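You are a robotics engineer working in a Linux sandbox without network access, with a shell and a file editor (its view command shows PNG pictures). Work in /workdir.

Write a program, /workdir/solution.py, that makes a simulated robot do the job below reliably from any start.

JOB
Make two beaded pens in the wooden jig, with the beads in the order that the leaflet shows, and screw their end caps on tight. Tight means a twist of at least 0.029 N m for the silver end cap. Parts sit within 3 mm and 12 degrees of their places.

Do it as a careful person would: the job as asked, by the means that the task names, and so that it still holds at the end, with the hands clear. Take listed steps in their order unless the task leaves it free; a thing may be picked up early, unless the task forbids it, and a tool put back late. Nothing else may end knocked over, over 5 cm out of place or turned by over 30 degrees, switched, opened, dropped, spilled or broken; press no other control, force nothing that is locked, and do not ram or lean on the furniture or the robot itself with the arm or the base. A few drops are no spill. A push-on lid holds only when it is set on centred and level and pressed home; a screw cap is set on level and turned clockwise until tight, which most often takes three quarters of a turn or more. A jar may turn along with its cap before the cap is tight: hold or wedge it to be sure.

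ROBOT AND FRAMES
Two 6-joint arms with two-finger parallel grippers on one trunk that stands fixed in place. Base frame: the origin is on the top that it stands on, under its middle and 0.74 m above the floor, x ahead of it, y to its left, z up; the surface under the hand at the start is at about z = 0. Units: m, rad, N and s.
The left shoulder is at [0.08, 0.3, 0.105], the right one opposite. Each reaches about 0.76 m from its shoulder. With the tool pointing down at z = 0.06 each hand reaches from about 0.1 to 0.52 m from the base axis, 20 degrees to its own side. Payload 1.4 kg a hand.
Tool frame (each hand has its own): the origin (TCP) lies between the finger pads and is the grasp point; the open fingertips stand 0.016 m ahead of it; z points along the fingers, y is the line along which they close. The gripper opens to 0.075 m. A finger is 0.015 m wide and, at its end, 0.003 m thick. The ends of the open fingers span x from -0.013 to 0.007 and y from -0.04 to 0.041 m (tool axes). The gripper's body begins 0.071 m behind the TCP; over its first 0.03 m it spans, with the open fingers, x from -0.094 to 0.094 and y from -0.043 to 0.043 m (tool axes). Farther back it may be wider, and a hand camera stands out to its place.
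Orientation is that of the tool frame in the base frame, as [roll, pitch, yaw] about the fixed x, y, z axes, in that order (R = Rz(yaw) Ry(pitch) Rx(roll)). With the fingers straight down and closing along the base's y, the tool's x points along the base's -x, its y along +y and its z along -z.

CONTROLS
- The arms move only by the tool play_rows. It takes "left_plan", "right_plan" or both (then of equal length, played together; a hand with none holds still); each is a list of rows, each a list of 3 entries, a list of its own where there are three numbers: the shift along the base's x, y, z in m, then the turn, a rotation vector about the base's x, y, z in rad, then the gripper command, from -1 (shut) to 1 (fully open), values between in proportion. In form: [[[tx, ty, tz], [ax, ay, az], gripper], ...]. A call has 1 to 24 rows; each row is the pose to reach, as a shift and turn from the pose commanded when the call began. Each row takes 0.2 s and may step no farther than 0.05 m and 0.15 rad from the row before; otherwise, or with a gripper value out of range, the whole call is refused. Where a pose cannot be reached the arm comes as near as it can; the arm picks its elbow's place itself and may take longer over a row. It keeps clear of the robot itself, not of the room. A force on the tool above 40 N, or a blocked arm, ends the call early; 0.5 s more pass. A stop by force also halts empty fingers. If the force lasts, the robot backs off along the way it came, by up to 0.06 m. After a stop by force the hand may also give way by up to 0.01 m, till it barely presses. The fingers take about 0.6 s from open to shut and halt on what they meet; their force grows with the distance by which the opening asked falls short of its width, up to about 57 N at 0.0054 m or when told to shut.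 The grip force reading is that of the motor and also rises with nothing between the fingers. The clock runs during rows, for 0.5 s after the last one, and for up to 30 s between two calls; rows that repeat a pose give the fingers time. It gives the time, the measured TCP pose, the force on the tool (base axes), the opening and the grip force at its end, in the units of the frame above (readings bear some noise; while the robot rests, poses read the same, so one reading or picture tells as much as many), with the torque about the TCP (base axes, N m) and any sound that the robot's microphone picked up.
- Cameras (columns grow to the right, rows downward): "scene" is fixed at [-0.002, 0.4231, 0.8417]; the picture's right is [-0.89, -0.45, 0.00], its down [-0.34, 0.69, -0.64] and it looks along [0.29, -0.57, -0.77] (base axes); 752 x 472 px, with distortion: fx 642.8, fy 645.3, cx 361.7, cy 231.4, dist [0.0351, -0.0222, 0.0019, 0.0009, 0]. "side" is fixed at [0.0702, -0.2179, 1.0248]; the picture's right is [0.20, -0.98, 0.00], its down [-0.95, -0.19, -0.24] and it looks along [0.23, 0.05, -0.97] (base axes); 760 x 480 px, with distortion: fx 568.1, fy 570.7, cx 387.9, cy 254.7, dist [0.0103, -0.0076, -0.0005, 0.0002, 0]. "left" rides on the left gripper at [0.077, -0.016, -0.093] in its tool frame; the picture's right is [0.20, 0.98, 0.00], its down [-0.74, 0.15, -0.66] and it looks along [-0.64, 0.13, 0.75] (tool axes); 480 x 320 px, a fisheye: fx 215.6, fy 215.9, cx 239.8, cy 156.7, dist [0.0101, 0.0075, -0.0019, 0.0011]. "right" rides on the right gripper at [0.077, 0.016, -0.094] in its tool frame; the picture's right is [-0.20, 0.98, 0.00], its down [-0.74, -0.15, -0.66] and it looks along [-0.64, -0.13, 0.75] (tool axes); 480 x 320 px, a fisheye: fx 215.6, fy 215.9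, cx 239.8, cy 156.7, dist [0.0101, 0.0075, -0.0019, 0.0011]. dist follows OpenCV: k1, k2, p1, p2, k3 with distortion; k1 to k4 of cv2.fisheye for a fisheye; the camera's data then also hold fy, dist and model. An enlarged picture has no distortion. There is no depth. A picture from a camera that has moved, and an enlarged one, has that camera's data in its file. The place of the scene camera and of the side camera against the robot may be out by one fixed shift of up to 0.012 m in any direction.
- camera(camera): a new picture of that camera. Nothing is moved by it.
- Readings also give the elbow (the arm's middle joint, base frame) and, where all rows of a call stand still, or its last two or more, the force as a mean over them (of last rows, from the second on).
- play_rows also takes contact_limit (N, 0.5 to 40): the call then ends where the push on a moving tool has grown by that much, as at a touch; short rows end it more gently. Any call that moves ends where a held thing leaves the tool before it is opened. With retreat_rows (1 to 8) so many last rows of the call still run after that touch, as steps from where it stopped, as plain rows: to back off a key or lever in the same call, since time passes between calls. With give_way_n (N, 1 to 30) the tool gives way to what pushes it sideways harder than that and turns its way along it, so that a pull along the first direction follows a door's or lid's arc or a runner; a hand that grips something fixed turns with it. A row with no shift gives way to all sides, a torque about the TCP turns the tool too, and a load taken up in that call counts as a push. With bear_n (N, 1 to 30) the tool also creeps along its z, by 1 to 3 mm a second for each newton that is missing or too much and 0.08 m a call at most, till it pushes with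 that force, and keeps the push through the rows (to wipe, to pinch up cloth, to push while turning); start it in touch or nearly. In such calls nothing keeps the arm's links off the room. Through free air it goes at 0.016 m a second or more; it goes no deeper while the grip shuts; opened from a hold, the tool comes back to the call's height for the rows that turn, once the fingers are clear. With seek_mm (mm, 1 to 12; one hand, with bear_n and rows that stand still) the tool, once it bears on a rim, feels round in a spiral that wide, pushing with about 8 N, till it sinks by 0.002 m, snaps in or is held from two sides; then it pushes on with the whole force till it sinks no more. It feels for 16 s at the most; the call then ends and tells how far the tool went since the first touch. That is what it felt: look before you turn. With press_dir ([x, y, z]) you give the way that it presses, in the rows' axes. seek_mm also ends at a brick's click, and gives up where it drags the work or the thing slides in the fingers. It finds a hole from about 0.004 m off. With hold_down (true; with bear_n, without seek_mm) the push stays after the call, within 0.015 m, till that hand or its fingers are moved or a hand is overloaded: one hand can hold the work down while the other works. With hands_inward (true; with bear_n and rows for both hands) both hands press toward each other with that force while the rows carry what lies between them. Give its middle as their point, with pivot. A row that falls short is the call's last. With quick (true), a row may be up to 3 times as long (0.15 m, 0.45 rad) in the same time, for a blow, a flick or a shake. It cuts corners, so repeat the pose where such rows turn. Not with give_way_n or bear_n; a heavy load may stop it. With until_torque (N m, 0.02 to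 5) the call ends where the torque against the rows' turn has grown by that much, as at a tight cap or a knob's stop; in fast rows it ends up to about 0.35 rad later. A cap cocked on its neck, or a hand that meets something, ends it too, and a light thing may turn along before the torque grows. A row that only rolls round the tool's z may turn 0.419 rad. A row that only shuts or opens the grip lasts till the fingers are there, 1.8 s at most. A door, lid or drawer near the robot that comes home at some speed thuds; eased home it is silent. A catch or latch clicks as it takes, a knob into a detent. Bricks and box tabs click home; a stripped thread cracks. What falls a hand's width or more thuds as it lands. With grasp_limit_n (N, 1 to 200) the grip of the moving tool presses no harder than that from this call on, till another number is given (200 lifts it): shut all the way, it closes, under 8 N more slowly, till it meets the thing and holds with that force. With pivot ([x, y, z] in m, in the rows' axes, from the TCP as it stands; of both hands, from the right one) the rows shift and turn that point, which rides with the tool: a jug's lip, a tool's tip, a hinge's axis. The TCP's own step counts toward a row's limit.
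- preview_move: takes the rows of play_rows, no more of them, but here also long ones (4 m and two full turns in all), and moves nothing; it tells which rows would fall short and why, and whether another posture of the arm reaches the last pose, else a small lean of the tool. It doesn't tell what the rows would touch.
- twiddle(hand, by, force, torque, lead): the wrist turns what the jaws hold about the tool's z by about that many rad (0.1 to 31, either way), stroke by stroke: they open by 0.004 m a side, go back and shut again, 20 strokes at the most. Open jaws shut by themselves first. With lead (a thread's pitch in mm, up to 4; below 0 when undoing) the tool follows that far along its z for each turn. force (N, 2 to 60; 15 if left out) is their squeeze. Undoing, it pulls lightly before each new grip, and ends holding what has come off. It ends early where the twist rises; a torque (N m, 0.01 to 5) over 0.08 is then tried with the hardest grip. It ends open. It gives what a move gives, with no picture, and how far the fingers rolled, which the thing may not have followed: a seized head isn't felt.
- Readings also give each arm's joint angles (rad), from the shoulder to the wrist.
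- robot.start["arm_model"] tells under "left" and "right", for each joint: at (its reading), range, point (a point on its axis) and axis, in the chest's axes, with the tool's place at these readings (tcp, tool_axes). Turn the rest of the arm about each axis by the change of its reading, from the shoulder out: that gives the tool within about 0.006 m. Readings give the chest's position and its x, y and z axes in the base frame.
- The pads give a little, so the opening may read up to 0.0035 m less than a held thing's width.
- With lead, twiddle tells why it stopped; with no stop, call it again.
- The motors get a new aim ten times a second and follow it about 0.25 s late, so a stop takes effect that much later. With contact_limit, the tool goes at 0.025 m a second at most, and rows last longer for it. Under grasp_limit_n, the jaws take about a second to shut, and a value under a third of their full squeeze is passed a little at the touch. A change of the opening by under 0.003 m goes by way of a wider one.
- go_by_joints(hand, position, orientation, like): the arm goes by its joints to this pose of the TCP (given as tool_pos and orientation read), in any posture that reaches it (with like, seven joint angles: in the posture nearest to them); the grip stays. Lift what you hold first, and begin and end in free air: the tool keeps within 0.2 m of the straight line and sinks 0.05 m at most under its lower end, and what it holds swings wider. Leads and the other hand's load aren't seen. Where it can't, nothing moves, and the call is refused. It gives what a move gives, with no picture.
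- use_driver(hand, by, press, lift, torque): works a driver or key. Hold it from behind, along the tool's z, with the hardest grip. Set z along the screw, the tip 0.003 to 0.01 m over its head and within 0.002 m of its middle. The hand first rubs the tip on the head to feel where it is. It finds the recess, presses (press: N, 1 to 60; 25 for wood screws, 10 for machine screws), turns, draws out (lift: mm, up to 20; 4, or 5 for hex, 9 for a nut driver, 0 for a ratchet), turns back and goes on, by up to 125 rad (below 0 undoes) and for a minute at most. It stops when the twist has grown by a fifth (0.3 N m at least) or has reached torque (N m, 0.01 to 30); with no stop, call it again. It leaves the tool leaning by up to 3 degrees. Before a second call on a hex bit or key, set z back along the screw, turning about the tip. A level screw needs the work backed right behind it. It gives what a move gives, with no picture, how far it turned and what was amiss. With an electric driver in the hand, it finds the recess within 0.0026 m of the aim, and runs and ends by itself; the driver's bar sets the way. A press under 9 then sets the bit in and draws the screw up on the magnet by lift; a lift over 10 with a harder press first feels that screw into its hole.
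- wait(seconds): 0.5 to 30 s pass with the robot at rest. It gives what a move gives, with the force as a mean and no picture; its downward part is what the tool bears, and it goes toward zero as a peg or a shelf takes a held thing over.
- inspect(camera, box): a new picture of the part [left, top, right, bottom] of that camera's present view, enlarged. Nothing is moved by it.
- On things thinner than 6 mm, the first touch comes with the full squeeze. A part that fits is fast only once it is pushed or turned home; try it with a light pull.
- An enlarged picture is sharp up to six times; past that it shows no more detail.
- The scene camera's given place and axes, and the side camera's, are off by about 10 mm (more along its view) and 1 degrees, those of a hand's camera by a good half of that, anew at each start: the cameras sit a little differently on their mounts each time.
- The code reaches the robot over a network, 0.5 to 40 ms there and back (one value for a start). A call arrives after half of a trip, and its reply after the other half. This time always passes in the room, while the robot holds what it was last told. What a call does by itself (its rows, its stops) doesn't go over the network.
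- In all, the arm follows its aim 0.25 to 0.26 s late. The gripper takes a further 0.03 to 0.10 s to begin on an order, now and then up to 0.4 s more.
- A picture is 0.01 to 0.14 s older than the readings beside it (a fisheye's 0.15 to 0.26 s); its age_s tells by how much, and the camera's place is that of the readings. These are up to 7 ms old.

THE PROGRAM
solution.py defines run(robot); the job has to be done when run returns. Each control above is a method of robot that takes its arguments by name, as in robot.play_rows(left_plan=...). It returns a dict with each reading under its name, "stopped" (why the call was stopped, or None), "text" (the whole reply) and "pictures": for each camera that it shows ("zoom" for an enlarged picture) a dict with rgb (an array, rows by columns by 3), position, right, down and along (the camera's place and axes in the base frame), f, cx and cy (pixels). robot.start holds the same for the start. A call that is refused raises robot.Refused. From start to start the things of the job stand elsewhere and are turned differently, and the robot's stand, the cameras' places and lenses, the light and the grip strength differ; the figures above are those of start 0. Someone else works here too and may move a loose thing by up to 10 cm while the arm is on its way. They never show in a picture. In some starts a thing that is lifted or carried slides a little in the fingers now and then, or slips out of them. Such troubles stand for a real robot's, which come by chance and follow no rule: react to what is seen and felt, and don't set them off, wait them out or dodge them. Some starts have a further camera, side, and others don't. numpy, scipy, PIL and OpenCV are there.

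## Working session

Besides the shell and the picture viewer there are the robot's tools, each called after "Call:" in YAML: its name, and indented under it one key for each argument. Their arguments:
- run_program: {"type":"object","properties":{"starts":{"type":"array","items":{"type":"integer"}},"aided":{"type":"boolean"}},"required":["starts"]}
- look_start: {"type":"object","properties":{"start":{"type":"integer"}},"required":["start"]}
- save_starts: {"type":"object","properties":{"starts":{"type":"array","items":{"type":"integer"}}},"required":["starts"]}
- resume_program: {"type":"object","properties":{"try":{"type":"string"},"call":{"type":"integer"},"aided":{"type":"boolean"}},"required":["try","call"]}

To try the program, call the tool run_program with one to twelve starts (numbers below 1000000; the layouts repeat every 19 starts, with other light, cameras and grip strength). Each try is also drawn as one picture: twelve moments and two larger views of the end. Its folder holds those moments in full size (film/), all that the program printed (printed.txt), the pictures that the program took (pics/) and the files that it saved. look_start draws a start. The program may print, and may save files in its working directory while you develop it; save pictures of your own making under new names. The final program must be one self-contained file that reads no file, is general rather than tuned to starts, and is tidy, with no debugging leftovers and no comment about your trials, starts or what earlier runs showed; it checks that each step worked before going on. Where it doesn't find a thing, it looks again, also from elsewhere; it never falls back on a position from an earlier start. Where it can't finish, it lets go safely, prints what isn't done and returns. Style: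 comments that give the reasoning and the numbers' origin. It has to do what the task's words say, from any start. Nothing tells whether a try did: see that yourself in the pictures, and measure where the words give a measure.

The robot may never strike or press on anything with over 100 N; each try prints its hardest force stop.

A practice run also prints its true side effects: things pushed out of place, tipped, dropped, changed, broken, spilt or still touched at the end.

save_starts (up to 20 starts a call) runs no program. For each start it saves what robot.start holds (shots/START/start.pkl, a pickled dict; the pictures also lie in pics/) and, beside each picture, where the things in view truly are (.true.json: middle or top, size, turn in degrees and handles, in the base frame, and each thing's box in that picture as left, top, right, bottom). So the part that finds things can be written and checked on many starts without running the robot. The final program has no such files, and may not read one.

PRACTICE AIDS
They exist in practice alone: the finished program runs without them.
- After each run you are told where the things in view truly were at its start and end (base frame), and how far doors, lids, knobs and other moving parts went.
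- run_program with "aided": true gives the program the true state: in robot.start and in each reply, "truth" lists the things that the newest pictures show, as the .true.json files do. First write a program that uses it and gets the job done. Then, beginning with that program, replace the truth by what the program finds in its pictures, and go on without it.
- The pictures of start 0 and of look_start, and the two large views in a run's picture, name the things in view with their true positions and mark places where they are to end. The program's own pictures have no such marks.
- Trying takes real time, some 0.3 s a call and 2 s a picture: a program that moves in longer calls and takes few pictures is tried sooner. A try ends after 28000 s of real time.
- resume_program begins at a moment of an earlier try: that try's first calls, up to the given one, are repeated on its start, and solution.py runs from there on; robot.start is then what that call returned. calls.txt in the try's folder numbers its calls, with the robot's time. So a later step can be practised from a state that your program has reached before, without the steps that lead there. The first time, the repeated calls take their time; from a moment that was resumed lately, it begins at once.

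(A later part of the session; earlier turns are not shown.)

```bash
cd /workdir; cat src/e_scene.py src/f_space.py
```

```text
# ---------------------------------------------------------------- the map of the table

CELL = 2 * MM
TABLE = np.dstack(np.meshgrid(np.arange(-0.04, 0.78, CELL), np.arange(-0.62, 0.62, CELL), indexing="ij"))
MIDDLE = TABLE[90:350, 150:530]         # where a jig and a rack can stand within reach of the hands
JIG_SIZE, JIG_PITCH = np.array([150, 50, 43]) * MM, 80 * MM
RACK_SIZE, RACK_PITCH = np.array([130, 60, 40]) * MM, 72 * MM
LEAFLET_SIZE = np.array([420, 193, 265]) * MM
LAYERS = ("bare", "board", "dark", "brown", "white", PURPLE, YELLOW, PINK)


def layers(view):
    """What each pixel of a wide picture may show, in the order of LAYERS."""
    tint = view.tint()
    red, blue, light = np.moveaxis(tint, -1, 0)
    table = bare(tint)
    return np.dstack([table, table & (red < -0.18), np.clip(-light - 0.5, 0, 1), (red - blue > -0.1) & (light > -1.3),
                      (like(tint, GREY, 0.08) > 0.5) & (light > -0.5)]
                     + [np.clip(share_of(tint, kind.colour), 0, 1) for kind in LAYERS[5:]]).astype(np.float32)


def at_height(xy, height):
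    return np.concatenate([xy, np.broadcast_to(np.asarray(height)[..., None], xy.shape[:-1] + (1,))], -1)


def overhead(views, xy, heights, screens=()):
    """Wide pictures laid over one another on level planes. What lies in a plane comes out sharp.

    Screens are the points of big things: pixels that show them tell nothing of what lies behind.
    """
    sums = np.zeros((len(heights),) + xy.shape[:2] + (len(LAYERS) + 1,), np.float32)
    for view in views:
        clear = view.arm.clear.copy()
        for points in screens:
            points = points[unit(points - view.eye) @ view.axes[:, 2] > 0]
            if len(points):
                cv2.fillConvexPoly(clear, hull(view.project(points)).astype(int), 0)
        image = np.dstack([layers(view), np.ones_like(clear)]) * clear[..., None]
        for total, height in zip(sums, heights):
            points = at_height(xy, height)
            pixels = view.project(points)
            total += view.sample(image, pixels) * (view.holds(pixels) / norm(points - view.eye) ** 3)[..., None]
    return [dict(zip(LAYERS, np.moveaxis(total[..., :-1] / (total[..., -1:] + 1e-6), -1, 0)), seen=total[..., -1] > 1)
            for total in sums]


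def around(layer, inner, outer):
    """The mean of a layer between two radii about each cell."""
    reach = int(outer / CELL)
    radius = np.hypot(*np.mgrid[-reach:reach + 1, -reach:reach + 1]) * CELL
    kernel = ((radius >= inner) & (radius <= outer)).astype(np.float32)
    return cv2.filter2D(layer.astype(np.float32), -1, kernel / kernel.sum())


def near(xy, clouds, distance):
    """The cells that lie within a distance of the clouds' footprints."""
    return np.isfinite(cKDTree(np.concatenate(clouds)[:, :2]).query(xy, distance_upper_bound=distance)[0])


def peaks(score, xy, least):
    """Scores and places of the highest points of a map, the best first."""
    tops = (score == ndimage.maximum_filter(score, 11)) & (score > least)
    order = np.argsort(-score[tops])
    return list(zip(score[tops][order], xy[tops][order]))


def best_pair(spots, pitch):
    pairs = [(min(a[0], b[0]), sorted([a[1], b[1]], key=lambda p: p[1]))
             for a, b in itertools.combinations(spots[:12], 2) if abs(norm(a[1] - b[1]) - pitch) < 7 * MM]
    return max(pairs, key=lambda pair: pair[0])[1] if pairs else []


def find_holes(views):
    """The jig's holes: two dark spots in brown wood."""
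    top, = overhead(views, MIDDLE, [JIG_SIZE[2]])
    score = around(top["dark"], 0, 4.5 * MM) - around(top["dark"], 9 * MM, 16 * MM)
    return best_pair(peaks(score * around(top["brown"], 9 * MM, 16 * MM) ** 2, MIDDLE, 0.2), JIG_PITCH)


def find_barrels(views):
    """Upright black barrels: dark at all heights, with a white rack or the jig under them."""
    top, *above = overhead(views, MIDDLE, [RACK_SIZE[2], 0.05, 0.068, 0.085])
    dark = np.min([layer["dark"] for layer in above], 0)
    score = around(dark, 0, 4.5 * MM) - around(dark, 12 * MM, 20 * MM)
    return peaks(score * (around(top["white"], 12 * MM, 24 * MM) > 0.3), MIDDLE, 0.3)


def find_parts(low, high, jig, blocks):
    """Likely places of each kind, the likeliest first, from the maps for parts on the table and on boards."""
    on_board = around(low["board"], 16 * MM, 24 * MM) > 0.45
    # The job's parts are laid out about the jig; farther off lie those of other jobs. Blocks have dull edges.
    likely = np.clip(2.2 - 3.4 * norm(TABLE - jig[:2]), 0.3, 1) * np.where(near(TABLE, blocks, 12 * MM), 0.6, 1)
    found = {}
    for kind in BEADS + (CAP,):
        scores = []
        for maps in (low, high):
            odd = (1 - maps["bare"]) * maps["seen"]
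            dull = odd * np.clip(1 - 2 * np.max([maps[k] for k in LAYERS[5:]], 0), 0, 1)
            layer = maps[kind] if kind.colour else np.minimum(dull, 2.5 * maps["dark"]) if kind is DAISY else dull
            rim = kind.radius + 2 * MM, kind.radius + 7 * MM
            score = around(layer, 0, 0.75 * kind.radius) - 2 * around(layer, *rim)
            if not kind.colour:
                # Much that is grey or black is a piece of something bigger.
                bulk = ndimage.grey_opening(odd, 4)
                score -= 0.25 * cv2.dilate(bulk, (np.abs(np.hypot(*np.mgrid[-9:10, -9:10]) - 8.5) < 1).astype(np.uint8))
            scores.append(score * (around(maps["bare"], *rim) > 0.4))
        found[kind] = [spot for _, spot in peaks(np.where(on_board, scores[1], scores[0]) * likely, TABLE, 0.12)]
    return found


def block(foot, yaw, size, step=4 * MM, ridge=False):
    """Points over the faces of a box that stands on the table, or of a tent with a ridge along its length."""
    x, y, z = np.meshgrid(*[np.linspace(-1, 1, int(length / step) + 2) for length in size])
    shell = np.max([np.abs(x), np.abs(y), z], 0) == 1
    x, y, z = x[shell], y[shell], (z[shell] + 1) / 2
    return level(foot) + (np.c_[x / 2, y / 2 * (1 - ridge * z), z] * size) @ turn(UP * yaw).T


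def find_leaflet(views, jig):
    """The leaflet's points. Its foot is a straight edge of known length behind the jig, with table before it."""
    xy = TABLE[::2, ::2]
    table = overhead(views, xy, [0.0])[0]["bare"]
    middle = int(LEAFLET_SIZE[0] / 4 / CELL) + 10
    kernel = np.zeros((2 * middle + 1,) * 2, np.float32)
    kernel[middle - 4:middle, 10:-10], kernel[middle:middle + 4, 10:-10] = 1, -1
    kernel[middle:middle + 15, 5:10] = kernel[middle:middle + 15, -10:-5] = 1
    kernel[middle:middle + 15, 10:15] = kernel[middle:middle + 15, -15:-10] = -1
    behind = (np.abs(xy[..., 0] - jig[0] - 0.17) < 0.13) & (np.abs(xy[..., 1] - jig[1]) < 0.35)
    tried = []
    for degrees in range(-30, 31):
        turned = cv2.warpAffine(kernel, cv2.getRotationMatrix2D((middle, middle), degrees, 1), kernel.shape)
        score = cv2.filter2D(table, -1, turned, borderType=cv2.BORDER_CONSTANT) * behind
        tried.append((score.max(), np.radians(degrees), *xy.reshape(-1, 2)[score.argmax()]))
    _, yaw, x, y = max(tried)
    return block([x, y, 0] + heading(yaw) * LEAFLET_SIZE[1] / 2, yaw + np.pi / 2, LEAFLET_SIZE, 8 * MM, ridge=True)


def find_clutter(views, low, known, screens):
    """Points on all else that stands on the table. A column ends where the table is seen through it."""
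    xy, heights = TABLE[::2, ::2], np.r_[0.008:0.05:0.008, 0.06:0.13:0.015]
    points = [at_height(xy[ndimage.binary_opening(low["board"][::2, ::2] > 0.5)], BOARD_TOP)]
    solid = ndimage.binary_opening(low["seen"] & (low["bare"] < 0.25), np.ones((3, 3)))[::2, ::2] & ~near(xy, known, 15 * MM)
    depth = ndimage.distance_transform_edt(solid) * 2 * CELL
    for height, maps in zip(heights, overhead(views, xy, heights, screens)):
        # With no table behind it to tell its height, a thing is taken to be twice as high as it is wide.
        layer = solid & (maps["bare"] < 0.25) & (ndimage.maximum_filter(depth, 9) > height / 4)
        points.append(at_height(xy[solid & ~ndimage.binary_erosion(layer)], height))
        solid = layer
    walls = ndimage.binary_opening(solid, np.ones((15, 15)), border_value=1) & (xy[..., 0] > 0.45)
    points += [at_height(xy[walls & ~ndimage.binary_erosion(walls)], height) for height in np.r_[0.13:0.3:0.015]]
    return np.concatenate(points + [at_height(xy[solid], heights[-1])])


# ---------------------------------------------------------------- keeping clear

# Balls that fill the hand: x, y, z and radius in the tool's axes; a finger's y counts outward from its pad.
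FINGER_BALLS = np.array([(4, 1.5, 13, 3), (-2, 1.5, 13, 3), (3, 3, 4, 4.5), (-8, 2.5, 5, 4), (1, 5, -8, 7),
                         (-15, 3, -5, 6), (-3, 8, -23, 12), (-26, 6, -22, 11), (-8, 18, -45, 21), (-45, 8, -46, 16),
                         (-80, 10, -60, 16)]) * MM
HAND_BALLS = np.array([(-14, 24, -84, 28), (-14, -24, -84, 28), (-76, 24, -84, 28), (-76, -24, -84, 28),
                       (-44, 0, -115, 40), (-44, 0, -150, 40), (20, 8, -128, 17), (50, 12, -118, 17),
                       (80, 16, -97, 24)]) * MM
# Balls along the links: the shares of the shoulder, the elbow and the wrist's first two joints in each centre.
LINK_BALLS = np.array([(0.4, 0.6, 0, 0, 0.05), (0, 1, 0, 0, 0.075), (0, 0.75, 0.25, 0, 0.07), (0, 0.5, 0.5, 0, 0.06),
                       (0, 0.25, 0.75, 0, 0.055), (0, 0, 1, 0, 0.05), (0, 0, 0.5, 0.5, 0.048), (0, 0, 0, 1, 0.045)])
TRUNK = np.concatenate([ring(0.055 if z < 0.1 else 0.03, z, 24) for z in np.arange(0.01, 0.7, 0.012)])
FOOT_BALLS, FOOT = np.array([(0, 0.03, 0.04), (0, -0.03, 0.04)]), 0.08       # a hand is kept so far from its own arm's foot
TUCKED = np.array([0, -0.5, 1.8, 1.4, 1.57, 0])     # the hand high and near its own shoulder


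def balls(arm, q, width=None):
    """The balls that fill an arm and its load: centres for a stack of postures, and radii."""
    p, R, places, _ = arm.model.forward(arm.true(np.reshape(q, (-1, 6))))
    width = max(arm.width, (arm.jaws + 1) / 2 * OPEN) if width is None else width
    own = [np.c_[on_finger(FINGER_BALLS[:, :3], side, width), FINGER_BALLS[:, 3]] for side in (-1, 1)]
    own.append(HAND_BALLS * [1, np.sign(arm.lens[1]), 1, 1])
    own = np.concatenate(own + ([arm.grip.balls()] if arm.grip else []))
    return (np.concatenate([p[:, None] + own[:, :3] @ R.swapaxes(1, 2), LINK_BALLS[:, :4] @ places[:, 1:5]], 1),
            np.r_[own[:, 3], LINK_BALLS[:, 4]])


def gaps_between(centres, others, radii):
    """How far each centre is from the nearest of some balls."""
    squares = (centres ** 2).sum(-1)[..., None] - 2 * centres @ others.T + (others ** 2).sum(-1)
    return (np.sqrt(np.maximum(squares, 0)) - radii).min(-1)


class Space:
    """What the arms have to keep clear of, as clouds of points, and the ways round it."""

    def __init__(self, rig):
        self.rig = rig
        self.fixed = cKDTree(TRUNK)
        self.things = []        # loose things, each with its points()

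    def gaps(self, centres, spare=()):
        loose = [thing.points() for thing in self.things if thing not in spare]
        trees = [self.fixed] + ([cKDTree(np.concatenate(loose))] if loose else [])
        return np.min([centres[..., 2]] + [tree.query(centres, distance_upper_bound=0.12)[0] for tree in trees], 0)

    def room(self, arm, q, width=None, spare=(), beside=None, wish=8 * MM):
        """For a stack of postures, the least gap and a cost that grows as gaps fall short of the wish.

        `beside` is the other arm's posture. Big balls wish for more, as the arm's errors grow with the lever.
        """
        centres, radii = balls(arm, q, width)
        gaps = self.gaps(centres, spare)
        hand = slice(-len(LINK_BALLS))
        gaps[:, hand] = np.minimum(gaps[:, hand], gaps_between(centres[:, hand], arm.chain.base + FOOT_BALLS, FOOT))
        if beside is not None:
            others, sizes = balls(self.rig.other(arm), beside)
            gaps = np.minimum(gaps, gaps_between(centres, others[0], sizes + 6 * MM))
        gaps -= radii
        return gaps.min(1), (np.maximum(1 - gaps / np.maximum(wish, np.minimum(radii, 25 * MM)), 0) ** 2).sum(1)

    def route(self, arm, goal):
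        """Postures on the way to the goal: the cheapest chain of straight joint moves over some high places."""
        ends = np.array([arm.q, goal])
        beside = self.rig.other(arm).q
        allowed = min(4 * MM, self.room(arm, ends, beside=beside)[0].min() - 2 * MM)

        def rate(legs):
            paths = [np.linspace(a, b, 3 + int(np.abs(b - a) @ [0.5, 0.5, 0.4, 0.3, 0.2, 0.12] / 0.025)) for a, b in legs]
            gap, cost = self.room(arm, np.concatenate(paths), beside=beside, wish=30 * MM)
            cuts = np.cumsum([0] + [len(path) for path in paths[:-1]])
            return np.minimum.reduceat(gap, cuts), np.add.reduceat(1 + cost, cuts)

        if rate([ends])[0][0] > 25 * MM:
            return [goal]
        nodes = list(ends) + [np.r_[swing, TUCKED[1:]] for swing in (arm.q[0], goal[0], 0.0)]
        for q in ends:
            p, R = arm.pose(q)
            inward = unit(level(arm.chain.base - p))
            offsets = np.array([0.05 * UP, 0.13 * UP, 0.22 * UP, 0.1 * UP + 0.08 * inward, 0.2 * UP + 0.14 * inward,
                                -0.08 * R[:, 2]])
            nodes += list(arm.postures(p + offsets, [R] * len(offsets), q)[0])
        pairs = list(itertools.combinations(range(len(nodes)), 2))
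        gap, cost = rate([(nodes[i], nodes[j]) for i, j in pairs])
        table = np.zeros((len(nodes),) * 2)
        table[tuple(np.transpose(pairs))] = cost * (gap > allowed)
        length, previous = shortest_path(table, directed=False, indices=1, return_predecessors=True)
        if np.isinf(length[0]):
            return None
        chain = [previous[0]]
        while chain[-1] != 1:
            chain.append(previous[chain[-1]])
        return [nodes[i] for i in chain]

    def travel(self, arm, goal, others_yield=True):
        """Take the arm to a posture; if need be the other arm makes way first."""
        other = self.rig.other(arm)
        blocked = gaps_between(balls(arm, goal)[0][0], balls(other, other.q)[0][0], balls(other, other.q)[1]) \
            < balls(arm, goal)[1] + 12 * MM
        way = None if blocked.any() else self.route(arm, goal)
        if way is None and others_yield:
            self.travel(other, TUCKED, others_yield=False)
            way = self.route(arm, goal)
        if way is None:
            raise Trouble(f"the {arm.side} arm finds no free way")
        # A pause at each corner keeps the lagging arm from cutting it.
        stopped = arm.follow([q for q in way[:-1] for _ in range(2)] + way[-1:])
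        if stopped or np.abs(arm.q - goal).max() > 0.06:
            raise Trouble(f"the {arm.side} arm was held up on its way ({stopped})")
```

```bash
cd /workdir; cat src/g_things.py src/h_survey.py
```

```text
# ---------------------------------------------------------------- the things of the job

class Pen:
    """A blank, by its point and its axes (x toward a corner of the barrel), and the parts on its rod."""

    def __init__(self, point, yaw):
        self.point, self.axes = point, turn(UP * yaw)
        self.parts, self.tight = [], False

    def along(self, length):
        return self.point + self.axes[:, 2] * length

    def filled(self):
        """How far from the point the free length of the rod begins."""
        return BARREL_TOP + sum(kind.height for kind in self.parts)

    def points(self):
        rings = [ring(BARREL if z < BARREL_TOP else DAISY.radius if z < self.filled() + 2 * MM else 3 * MM, z, 8)
                 for z in np.arange(0, max(PEN_LENGTH, self.filled()) + 2 * MM, 4 * MM)]
        return self.point + np.concatenate(rings) @ self.axes.T


class Rack:
    def __init__(self, middle, yaw):
        self.yaw, self.cloud = yaw, block(middle, yaw, RACK_SIZE)

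    def points(self):
        return self.cloud


class Grip:
    """A thing in a hand: its lowest point and its axes, both in the tool's axes."""

    def __init__(self, arm, kind, point, axes):
        p, R = arm.pose()
        self.arm, self.kind, self.point, self.axes = arm, kind, R.T @ (point - p), R.T @ axes
        self.width = arm.width

    def place(self):
        p, R = self.arm.pose()
        return p + R @ self.point, R @ self.axes

    def seen_at(self, point):
        p, R = self.arm.pose()
        self.point = R.T @ (point - p)

    def balls(self):
        rows = [(self.kind.height / 2, self.kind.radius)] if self.kind else \
            [(z, BARREL if z < BARREL_TOP else 4 * MM) for z in np.arange(6 * MM, PEN_LENGTH, 12 * MM)]
        return np.array([[*(self.point + self.axes[:, 2] * z), radius] for z, radius in rows])

    def covers(self, view):
        """What the fingers hide of it: from the side the near one does, their own camera looks between them."""
        p, R = self.arm.pose()
        side = (view.eye - p) @ R[:, 1]
        return finger_covers(view, p, R, self.arm.width, [np.sign(side)] * int(abs(side) > self.arm.width / 2))


def barrel_outline(view, point, axes, low, high, ends=(False, False)):
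    return shaft_outline(view, *(point + ring(BARREL, z, 6) @ axes.T for z in (low, high)), ends)


def rod_outline(view, top, axis, length, tip=True):
    axes = frame_about(axis)
    return shaft_outline(view, *(top + ring(ROD, z, 24) @ axes.T for z in (-length, 0)), (False, tip))


def pad_point(attitudes, height):
    """The point between the pads that lies at this height when the fingertips touch the table."""
    down = -attitudes[..., 2, :]
    overhang = np.maximum(6 * MM * down[..., 0], -5.5 * MM * down[..., 0])
    return EX * MM + UP * (15.5 * MM - (height - overhang) / down[..., 2])[..., None]


def hole_outline(view, centre, yaw):
    return trace(hull(view.project(centre + ring(HOLE, 0, 6) @ turn(UP * yaw).T)), step=2.0)


def pixels_for(view, point, length):
    return view.focal[0] * length / norm(point - view.eye)


def range_by_size(view, outline_at, guess, reach, grow, **options):
    """Place a thing from one picture: its direction by its outline's shift, its distance by the outline's size."""
    for reach, grow in ((pixels_for(view, guess, reach), grow), (5, 0.04)):
        fit = view.edges.fit(outline_at(guess), view.project(guess), reach, grow, **options)
        guess = view.eye + view.ray(fit.pixel) * norm(guess - view.eye) / fit.scale
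    return guess, fit.share


def likely_axis(views, kind, centre):
    """The axis of a part, from which of its ways of lying explains the most edges in the pictures."""
    leans = (60, 90, 105, 180) if kind is CAP else (50, 70, 90)
    axes = [UP] + [turn(heading(yaw) * np.radians(lean)) @ UP
                   for lean in leans for yaw in np.arange(1 if lean == 180 else 24) * np.pi / 12]
    scores = np.zeros(len(axes))
    for view in views:
        fit = view.edges.fit(trace(hull(view.project(centre + kind.body))), view.project(centre),
                             pixels_for(view, centre, 6 * MM), 0.06)
        seen = view.eye + view.ray(fit.pixel) * norm(centre - view.eye)
        for i, axis in enumerate(axes):
            outline = part_outline(view, kind, seen, axis)
            share = view.edges.fit(outline, fit.pixel, pixels_for(view, centre, 2 * MM), 0.04).share
            scores[i] += len(outline) * (share - 0.25) / pixels_for(view, centre, 1)
    log("axis", scores[0] / scores[1:].max(), axes[scores[1:].argmax() + 1])
    scores[0] *= 1.12       # most parts stand, and of so many wrong outlines one fits well by chance
    return axes[scores.argmax()]


def has_colour(view, kind, centre):
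    """Whether the middle of a part shows the colour of its kind."""
    spots = np.concatenate([ring(r * kind.radius, 0, 24) for r in (0.25, 0.5, 0.7)]) @ view.axes.T
    tint = view.sample(view.tint(), view.project(centre + spots))
    if kind.colour:
        return np.median(share_of(tint, kind.colour)) > 0.55
    gaudy = max(np.median(share_of(tint, other.colour)) for other in BEADS if other.colour)
    return gaudy < 0.55 and (np.mean(tint[:, 2] < -1.0) > 0.4) == (kind is DAISY)


class Track:
    """A point of a thing, followed through the pictures of both hands.

    The two cameras disagree by some millimetres, but alike for two things that are close together,
    so the gap between two tracked points is true to a fraction of a millimetre.
    """

    def __init__(self, outline, rise=0.2, **options):
        self.outline, self.options, self.rise = outline, options, rise
        self.strays, self.fits = {}, []

    def find(self, views, guess, reach):
        """Across each view the outline tells the place far better than along the upright, which counts by `rise`."""
        rows, rays, self.fits = [], [], []
        for view in views:
            expected = guess + self.strays.get(view.arm, 0)
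            self.fits.append(view.edges.fit(self.outline(view, expected), view.project(expected),
                                            pixels_for(view, guess, reach), **self.options))
            rays.append(view.ray(self.fits[-1].pixel))
            across = unit(np.cross(rays[-1], UP))
            rows += [(normal, normal @ view.eye) for normal in (across, self.rise * np.cross(across, rays[-1]))]
        point = np.linalg.lstsq(*map(np.array, zip(*rows)), rcond=None)[0]
        for view, ray in zip(views, rays):
            self.strays[view.arm] = view.eye + ray * (ray @ (point - view.eye)) - point
        return point

    @property
    def share(self):
        return min(fit.share for fit in self.fits)

    def axis(self, views, point, axis):
        """The thing's long axis, from how its outline had to be turned in each view."""
        normals = []
        for view, fit in zip(views, self.fits):
            run = np.diff(view.project([point, point + 0.02 * axis]), axis=0)[0] @ [1, 1j] * np.exp(1j * fit.turn)
            normals.append(np.cross(view.ray(fit.pixel), view.ray(fit.pixel + [run.real, run.imag])))
        found = unit(np.cross(*normals))
        return found * np.sign(found @ axis)


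# ---------------------------------------------------------------- the survey

# High postures that sweep the table between the arms, with the wrist rolled both ways to calibrate it.
SURVEY = np.array([(0, -0.45, 1.9, 1.48, 1.57, 0), (0.05, -0.25, 1.7, 1.48, 1.57, 1.0), (0, -0.05, 1.5, 1.47, 1.57, 0),
                   (0.25, 0, 1.47, 1.48, 1.6, -1.4), (0.3, 0.05, 1.2, 1.45, 1.57, 0), (0.75, 0.15, 1.3, 1.48, 1.85, 1.4),
                   (0.85, 0.1, 1.32, 1.45, 1.57, 0), (0.7, 0.1, 1.37, 1.48, 1.5, -1.6),
                   (1.2, -0.45, 1.9, 1.48, 1.57, -0.3), (0.6, -0.3, 1.75, 1.48, 1.57, 0)])
SWEEP = list(zip(SURVEY, SURVEY[[9, 8, 7, 6, 5, 4, 3, 2, 1, 0]]))       # one arm is out while the other is in


class Scene:
    """Where everything is, as far as the hand cameras have seen it."""

    def __init__(self, rig):
        self.rig, self.space, self.calibration = rig, Space(rig), Calibration(rig)
        self.holes, self.yaw = [], None     # the jig's two holes, and the heading of its long side
        self.pens = [None, None]            # what stands in them
        self.rack, self.blanks, self.parts = None, [], []
        self.rejected = []                  # parts that a near look did not bear out
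        self.boards = None

    def update(self):
        self.space.things = [thing for thing in [self.rack] + self.blanks + self.parts + self.pens if thing]

    def pens_at(self, point):
        return [pen for pen in self.pens if pen and norm(level(pen.point - point)) < 0.02]

    def first_survey(self):
        """Sweep the table, calibrate the arms by the coloured beads and the fingertips, and map it."""
        rig, arms = self.rig, self.rig.arms
        rig.play({arm: [np.r_[arm.q[0], SURVEY[2, 1:]]] for arm in arms})
        for arm in arms:
            arm.anchor()
        fingers = []
        for width, pictures in ((OPEN / 4, [(-1, 1)]), (OPEN, [(-1,), (1,)])):
            for arm in arms:
                arm.set_jaws(width)
            rig.play({arm: [SURVEY[0]] * 3 for arm in arms})
            for arm, sides in itertools.product(arms, pictures):
                p, R = arm.pose()
                view = arm.zoom(p + R @ [0, np.mean(sides) * arm.width / 2, 3 * MM], 0.02)
                fingers += [(view, side) for side in sides]
        views = []
        for postures in SWEEP:
            rig.play({arm: [q] for arm, q in zip(arms, postures)})
            views += [arm.look() for arm in arms]
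        for arm in arms:
            own = [view for view in views if view.arm is arm]
            arm.wood = wood_colour(own)
            table = ndimage.binary_opening(np.any([bare(view.tint()) for view in own], 0), np.ones((5, 5)))
            arm.clear = ndimage.binary_erosion(table, np.ones((5, 5))).astype(np.float32)
        self.calibrate(views, fingers)
        holes = find_holes(views)
        if not holes:
            raise Trouble("the jig is not to be seen")
        self.holes, self.yaw = [np.r_[hole, JIG_SIZE[2]] for hole in holes], bearing(holes[1] - holes[0])
        self.chart(views)

    def calibrate(self, views, fingers):
        """At first the rays to one bead scatter by centimetres, so grouping and fitting take turns, ever stricter."""
        sightings = {kind: bead_sightings(views, kind) for kind in BEADS if kind.colour}
        marks = []
        for radius, slack in ((0.04, 8), (0.015, 3), (0.008, 1), (0.008, 1)):
            fits = [fingertip(view, side, 20 if marks else 170) for view, side in fingers]
            self.calibration.tips = [(on_finger(PAD_CORNER, side, view.width), Sighting(view, view.direction(fit.pixel), 0.001))
                                     for (view, side), fit in zip(fingers, fits) if fit.share > 0.4]
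            earlier, marks = marks, [part for kind in sightings for part in gather(kind, sightings[kind], radius)[:2]]
            if len(marks) < 3:
                raise Trouble("too few beads are in sight to calibrate the arms")
            for part in marks * (slack == 1):
                height = min(earlier, key=lambda old: norm(old.centre - part.centre)).centre[2]
                part.floor = BOARD_TOP * (height - part.kind.height / 2 > BOARD_TOP / 2)
            self.calibration.solve(marks, slack)
            for view in views + [view for view, _ in fingers]:
                view.place()

    def survey_again(self):
        """Sweep the table once more, round what now stands in the jig."""
        views = []
        for arm in self.rig.arms:
            arm.set_jaws(OPEN)
            self.space.travel(self.rig.other(arm), TUCKED)
            for q in SURVEY[::-1]:
                if self.space.room(arm, q, beside=TUCKED)[0][0] > 0.02:
                    self.space.travel(arm, q)
                    views.append(arm.look())
        self.chart(views)

    def chart(self, views):
        """Map all that is loose from a sweep's pictures."""
        jig, pens = np.mean(self.holes, 0), [pen for pen in self.pens if pen]
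        leaflet, jig_points = find_leaflet(views, jig), block(jig, self.yaw, JIG_SIZE)
        if len(pens) < 2:
            self.find_blanks(views)
        blocks = [jig_points] + [thing.points() for thing in pens + self.blanks + [self.rack] if thing]
        screens = [leaflet[leaflet[:, 2] > 0.015][::7]] + blocks
        low, high = overhead(views, TABLE, [7 * MM, 17 * MM], screens)
        self.boards = around(low["board"], 12 * MM, 22 * MM) > 0.5
        self.parts = []
        for kind, spots in find_parts(low, high, jig, blocks).items():
            wanted = 2 - sum(kind in pen.parts for pen in pens)
            if kind.colour:
                spots = [part.centre[:2] for part in gather(kind, bead_sightings(views, kind, pens), 8 * MM)] + spots
            for spot in spots:
                taken = [part.centre for part in self.parts] + [part.centre for part in self.rejected if part.kind is kind]
                if sum(part.kind is kind for part in self.parts) < wanted and all(norm(spot - other[:2]) > 13 * MM for other in taken):
                    self.parts.append(Part(kind, np.r_[spot, self.floor(spot) + kind.height / 2]))
        known = [leaflet] + blocks + [[part.centre] for part in self.parts]
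        self.space.fixed = cKDTree(np.concatenate([TRUNK, leaflet, jig_points, find_clutter(views, low, known, screens)]))
        self.update()
        log("chart", *[f"{p.kind.name[:3]}{p.centre[0]*1000:.0f},{p.centre[1]*1000:.0f}" for p in self.parts], *[b.point for b in self.blanks])

    def find_blanks(self, views):
        barrels = find_barrels(views)
        pair = best_pair(barrels, RACK_PITCH)
        if pair:
            self.rack = Rack(np.r_[np.mean(pair, 0), 0], bearing(pair[1] - pair[0]))
        self.blanks = [Pen(np.r_[spot, SEAT], self.rack.yaw) for spot in pair or [spot for _, spot in barrels[:1]]]

    def floor(self, point):
        cell = np.clip(np.round((point[:2] - TABLE[0, 0]) / CELL).astype(int), 0, np.array(self.boards.shape) - 1)
        return BOARD_TOP * self.boards[tuple(cell)]


def bead_sightings(views, kind, pens=()):
    """The beads of a colour in wide pictures, but for those on the pens."""
    return [Sighting(view, view.direction(pixel), 0.0012) for view in views for pixel in coloured_beads(view, kind)
            if all(norm(view.project(pen.points()) - pixel).min() > 8 for pen in pens)]
```

```bash
cd /workdir; sed -n 1,260p src/i_job.py
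```

```text
# ---------------------------------------------------------------- the job

AROUND = np.radians(np.arange(-180, 180, 10))
TILTS = np.array([-0.6, -0.45, -0.3, -0.1, 0.1, 0.25, 0.35, 0.45, 0.55, 0.66])      # beyond these the hand meets the table
DETOUR = 7          # the cost of setting a part down to take it anew
PINCH = 15          # N


class Job:
    def __init__(self, robot):
        self.rig = Rig(robot)
        self.scene = Scene(self.rig)
        self.space = self.scene.space

    # ---- choosing postures

    def rate(self, arm, stages, attitudes, width=None, spare=()):
        """Postures for the first of some stages (TCP places for each attitude), and the cost of them all."""
        first, cost = None, np.zeros(len(attitudes))
        for places in stages:
            live = np.flatnonzero(np.isfinite(cost))
            q = np.zeros((len(attitudes), 6))
            if len(live):
                q[live], reached = arm.postures(places[live], attitudes[live])
                cost[live[~reached]], live = np.inf, live[reached]
            if len(live):
                gap, crowding = self.space.room(arm, q[live], width, spare, beside=TUCKED)
                cost[live] += crowding + 30 * (gap < -1.5 * MM) + np.maximum(1 - arm.leeway(q[live]) / 0.2, 0) ** 2
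            first = q if first is None else first
        return first, cost

    def stations(self, grip, target, yaws):
        """Postures that hold the load upright above the target, with their costs, the best first."""
        attitudes = turn(np.outer(yaws, UP)) @ grip.axes.T
        places = target - attitudes @ grip.point
        q, cost = self.rate(grip.arm, [places + 25 * MM * UP, places + 8 * MM * UP], attitudes, grip.width + 0.01)
        cost += 0.15 * (q[:, 5] ** 2 + (q[:, 4] - np.pi / 2) ** 2)
        return [(cost[i], q[i]) for i in np.argsort(cost) if cost[i] < 30]

    def take_posts(self, grip, target, yaws):
        """Bring the load above the target, and the other hand to where its camera sees both from another side."""
        holder, watcher = grip.arm, self.rig.other(grip.arm)
        options = list(itertools.product(AROUND, (0.2, 0.45, 0.7), (0.19, 0.23, 0.28)))
        attitudes = np.array([attitude(yaw, tilt) for yaw, tilt, _ in options])
        distances = np.array([option[2] for option in options])
        sight = attitudes @ watcher.lens_axes[:, 2]
        posts, cost = self.rate(watcher, [target - sight * distances[:, None] - attitudes @ watcher.lens], attitudes, OPEN)
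        posts, cost = np.r_[posts[cost < 30], [watcher.q]], np.r_[cost[cost < 30] + 0.4, 0]
        eyes, axes = watcher.camera(posts)
        sight, distances = unit(target - eyes), norm(target - eyes)
        cost += 8 * distances + 30 * ((sight * axes[:, :, 2]).sum(1) < 0.97) + 3 * np.maximum(-sight[:, 2] - 0.5, 0)
        lines = target - sight[:, None] * np.arange(0.03, 0.19, 0.008)[:, None]
        cost += 3 * np.maximum(1 - self.space.gaps(lines, self.scene.pens_at(target)).min(1) / 0.012, 0)
        best = (30, None, None)
        for own, q in self.stations(grip, target, yaws)[:8]:
            gap, crowding = self.space.room(watcher, posts, OPEN, beside=q)
            p, R = holder.pose(q)
            centres, radii = balls(holder, q)
            hidden = gaps_between(lines, centres[0] + target - p - R @ grip.point, radii).min(1)
            # From ahead and aside the fingers hide least, and the two views still cross well.
            apart = np.abs(wrap(bearing(sight) - bearing(target - holder.camera(q)[0])))
            total = own + cost + crowding + 30 * (gap < 8 * MM) + ((apart - 2.05) / 0.5) ** 2 \
                + 3 * np.maximum(1 - hidden / 0.004, 0)
            best = min(best, (total.min(), q, posts[total.argmin()]), key=lambda option: option[0])
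        if best[1] is None:
            raise Trouble("no posture serves both hands at the jig")
        self.space.travel(holder, best[1])
        if np.any(best[2] != watcher.q):
            watcher.set_jaws(OPEN)
            self.space.travel(watcher, best[2], others_yield=False)
        return [holder, watcher]

    def let_go(self, grip, width):
        grip.arm.open(width)
        grip.arm.grip = None

    # ---- blanks

    def fetch_blank(self):
        scene, options = self.scene, []
        for arm, pen in itertools.product(self.rig.arms, scene.blanks):
            # The pads have to meet two flats. The tool leans far enough for the rod to pass the gripper's body.
            poses = list(itertools.product(np.arange(6) * np.pi / 3, (-0.17, 0, 0.17), (0.82, 0.95)))
            attitudes = np.array([attitude(bearing(pen.axes[:, 0]) + flat + off, tilt) for flat, off, tilt in poses])
            places = pen.along(0.066) - attitudes[:, :, 2] * 4 * MM
            q, cost = self.rate(arm, [places - attitudes[:, :, 2] * 0.055, places, places + 0.055 * UP], attitudes, 0.036, [pen])
            cost += [abs(off) * 3 + tilt for _, off, tilt in poses]
            options.append((cost.min(), arm, pen, q[cost.argmin()], attitudes[cost.argmin()]))
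        cost, arm, pen, q, R = min(options, key=lambda option: option[0], default=[np.inf] * 5)
        if cost > 30:
            raise Lost("no blank is within reach")
        arm.set_jaws(0.036)
        self.space.travel(arm, q)
        foot = RACK_SIZE[2] - SEAT
        middle = (foot + BARREL_TOP) / 2
        view = arm.zoom(pen.along(middle), 0.045)
        found, share = range_by_size(
            view, lambda at: barrel_outline(view, at - UP * middle, pen.axes, foot, BARREL_TOP, (True, True)),
            pen.along(middle), 0.015, 0.1, swing=0.06, dark=True)
        log("blank", share, found - pen.along(middle))
        if share < 0.5:
            raise Lost("the blank is not where it was seen")
        pen.point = found - UP * middle
        place = pen.along(0.066) - R[:, 2] * 4 * MM
        arm.line(place, R)
        arm.nudge(np.zeros(3), place, 1.0 * MM, 2 * MM, tries=3)
        arm.shut(40)
        log("width", arm.width)
        if not 8.5 * MM < arm.width < 13 * MM:
            arm.open(0.036)
            arm.shift(-0.055 * R[:, 2])
            raise Lost("the fingers missed the blank")
        arm.grip = Grip(arm, None, pen.point, frame_about(UP, R[:, 2]))
        scene.blanks.remove(pen)
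        scene.update()
        arm.shift(0.06 * UP, pace=8 * MM)

    def seat_blank(self, grip):
        scene, arm = self.scene, grip.arm
        index = scene.pens.index(None)
        hole = scene.holes[index]
        corners = scene.yaw + np.arange(6) * np.pi / 3
        arms = self.take_posts(grip, hole, corners)

        def blank_outline(view, point):
            axes = grip.place()[1]
            return outside(barrel_outline(view, point - axes[:, 2] * SHOULDER, axes, SHOULDER, 0.052, (True, False)),
                           grip.covers(view))

        blank = Track(blank_outline, grow=0.04, swing=0.12, dark=True)
        mouth = Track(lambda view, centre: hole_outline(view, centre, scene.yaw), rise=0.3, dark=True)
        for height, reach in ((14 * MM, 14 * MM), (2 * MM, 4 * MM), (-4 * MM, 2 * MM)):
            corner = corners[np.abs(wrap(corners - bearing(grip.place()[1][:, 0]))).argmin()]
            arm.line(hole + height * UP, turn(UP * corner) @ grip.axes.T, grip.point, pace=6 * MM)
            if height < 10 * MM:
                arm.nudge(grip.point, hole + height * UP, 0.6 * MM, 1.5 * MM, tries=3)
            views = [a.zoom(hole + 0.022 * UP, 0.036) for a in arms]
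            point, axes = grip.place()
            shoulder = blank.find(views, point + axes[:, 2] * SHOULDER, reach)
            axis, seen = blank.axis(views, shoulder, axes[:, 2]), mouth.find(views, hole, min(reach, 8 * MM))
            log("pen", blank.share, mouth.share, shoulder - seen, axis, seen)
            if blank.share < 0.45 or mouth.share < 0.35:
                raise Trouble("the blank and its hole are not seen well enough")
            hole, grip.axes = seen, arm.pose()[1].T @ frame_about(axis, axes[:, 0])
            grip.seen_at(shoulder - axis * SHOULDER)
        self.work_in(grip, hole, corner)
        seat = hole - (JIG_SIZE[2] - SEAT) * UP
        arm.line(seat, point=grip.point, pace=3 * MM)
        log("pushed", grip.place()[0] - seat, arm.force / 1000)
        scene.pens[index] = pen = Pen(seat, corner)
        self.let_go(grip, 0.036)
        scene.update()
        arm.shift(-0.06 * arm.pose()[1][:, 2])
        top = Track(lambda view, at: barrel_outline(view, at - UP * BARREL_TOP, pen.axes, 0.045, BARREL_TOP, (False, True)),
                    grow=0.04, swing=0.06, dark=True)
        found = top.find([a.zoom(pen.along(0.065), 0.036) for a in arms], pen.along(BARREL_TOP), 0.012)
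        log("seated", top.share, found - pen.along(BARREL_TOP))
        pen.axes = frame_about(found - seat, pen.axes[:, 0])

    def work_in(self, grip, hole, corner):
        """Get the barrel's shoulder past the rim, which leaves it 0.4 mm all round.

        If it rests on the rim, it is rubbed from one corner of the hole to the opposite one:
        the cone centres itself in each corner, so the way between them leads over the middle.
        """
        arm, shoulder = grip.arm, grip.point + grip.axes[:, 2] * SHOULDER

        def height():
            p, R = arm.pose()
            return (p + R @ shoulder - hole)[2]

        for attempt in range(5):
            arm.nudge(shoulder, hole - 2.5 * MM * arm.dip_line(shoulder)[0], 0.3 * MM, 1 * MM)
            arm.dip(shoulder, height() + 5 * MM)
            log("dip", height() * 1000)
            R = arm.pose()[1]
            for way in (corner + np.pi / 3, corner - np.pi / 3):
                if height() < -2 * MM:
                    return
                swings = np.outer([0.5, 1, 1, 0.3, -0.3, -1, -1, -0.3, 0.3, 1, 0.3, 0], heading(way)) * (4 + attempt) * MM
                places = hole - 4 * MM * UP + swings - R @ shoulder
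                arm.follow(arm.postures(places, [R] * len(places), arm.q)[0])
                log("rub", height() * 1000)
            if height() < -2 * MM:
                return
        raise Trouble("the blank does not go into the jig")

    # ---- beads and caps

    def plan_pick(self, part, pen):
        """The best hand and attitude for a part, and whether it can go to the pen as it is held then."""
        kind, options = part.kind, []
        standing = part.axis[2] > 0.99
        yaws = AROUND if abs(part.axis[2]) > 0.99 else bearing(part.axis) + np.r_[-0.15, 0, 0.15, np.pi - 0.15, np.pi, np.pi + 0.15]
        tilts, yaws = np.meshgrid(TILTS, yaws, indexing="ij")
        attitudes = np.array([attitude(*pose) for pose in zip(yaws.ravel(), tilts.ravel())])
        offsets = np.einsum("nij,nj->ni", attitudes, pad_point(attitudes, part.rest()))
        for arm in self.rig.arms:
            places = part.centre - offsets
            q, cost = self.rate(arm, [places + 0.055 * UP, places + 2.5 * MM * UP], attitudes, opening(kind), [part])
            cost += 0.15 * (q[:, 5] ** 2 + (q[:, 4] - np.pi / 2) ** 2)
            cost += sum(6 * (norm(turn_of(attitudes @ R.T)) < 0.3) for R in part.failed)
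            if standing:
                onward = self.rate(arm, [pen.along(PEN_LENGTH + 0.02) - offsets], attitudes, 2 * kind.radius)[1]
                onward = np.repeat(np.sort(onward.reshape(tilts.shape))[:, 2], len(AROUND)) + 2 * np.abs(tilts.ravel() - 0.5)
                onward[tilts.ravel() < 0.15] = np.inf
                direct = onward < DETOUR
                cost += np.minimum(onward, DETOUR)
            else:
                direct = np.zeros(len(cost), bool)
                lean = np.abs(upright_tilt(kind, part.axis @ attitudes))
                cost += 8 * np.maximum(lean - TILTS[-1], 0) + 20 * np.abs(part.axis @ attitudes)[:, 1] ** 2
            best = cost.argmin()
            options.append((cost[best], arm, q[best], attitudes[best], direct[best]))
        return min(options, key=lambda option: option[0])

    def look_at(self, arm, part, R):
        """Place a part from just above it, and tell how it lies. Returns whether that is as was thought."""
        kind, pad, views = part.kind, pad_point(R, part.rest()), []
        # A standing part shows as such at a glance; for the others a steeper view is added.
        for height in (0.028, 0.085):
            arm.line(part.centre + height * UP, R, pad)
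            views.append(arm.zoom(part.centre, 0.026))
            if len(views) == 1:
                fit = views[0].edges.fit(part_outline(views[0], kind, part.centre, part.axis, mouth=False), views[0].project(part.centre),
                                         pixels_for(views[0], part.centre, 0.014), 0.08)
                guess = views[0].eye + views[0].ray(fit.pixel) * norm(part.centre - views[0].eye)
                if fit.share < 0.25 or not has_colour(views[0], kind, guess):
                    log("not seen", fit.share)
                    break
            axis = likely_axis(views, kind, guess)
            if axis is UP or abs(axis @ part.axis) > 0.95 and part.axis is not UP or len(views) == 2:
                found, share = range_by_size(views[0], lambda at: part_outline(views[0], kind, at, axis), guess, 4 * MM, 0.08)
                log("seen", share, found - part.centre)
                if share < 0.45:
                    break
                turned = axis @ part.axis
                # The size tells the distance better than the height of the table does, which the arm knows roughly.
                part.axis, part.centre = axis, 0.75 * found + 0.25 * views[0].on_plane(views[0].project(found), part.centre[2])
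                return (turned if kind is CAP else abs(turned)) > 0.95
        self.scene.rejected.append(part)
        raise Lost(f"the {kind.name} is not where it was seen")

    def fetch_part(self, pen, kind):
        part = next((part for part in self.scene.parts if part.kind is kind), None)
        if part is None:
            self.scene.rejected.clear()
            raise Lost(f"no {kind.name} is to be seen")
        cost, arm, q, R, direct = self.plan_pick(part, pen)
        log("pick", part.centre, part.axis, arm.side, cost, bearing(R[:, 1]) - np.pi / 2, np.arcsin(-R[2, 0]), direct)
        if cost > 60:
            raise Lost(f"the {kind.name} is out of reach")
        arm.set_jaws(opening(kind))
        part.failed.append(R)
        self.space.travel(arm, q)
        if not self.look_at(arm, part, R):
            part.failed.pop()
            return
```

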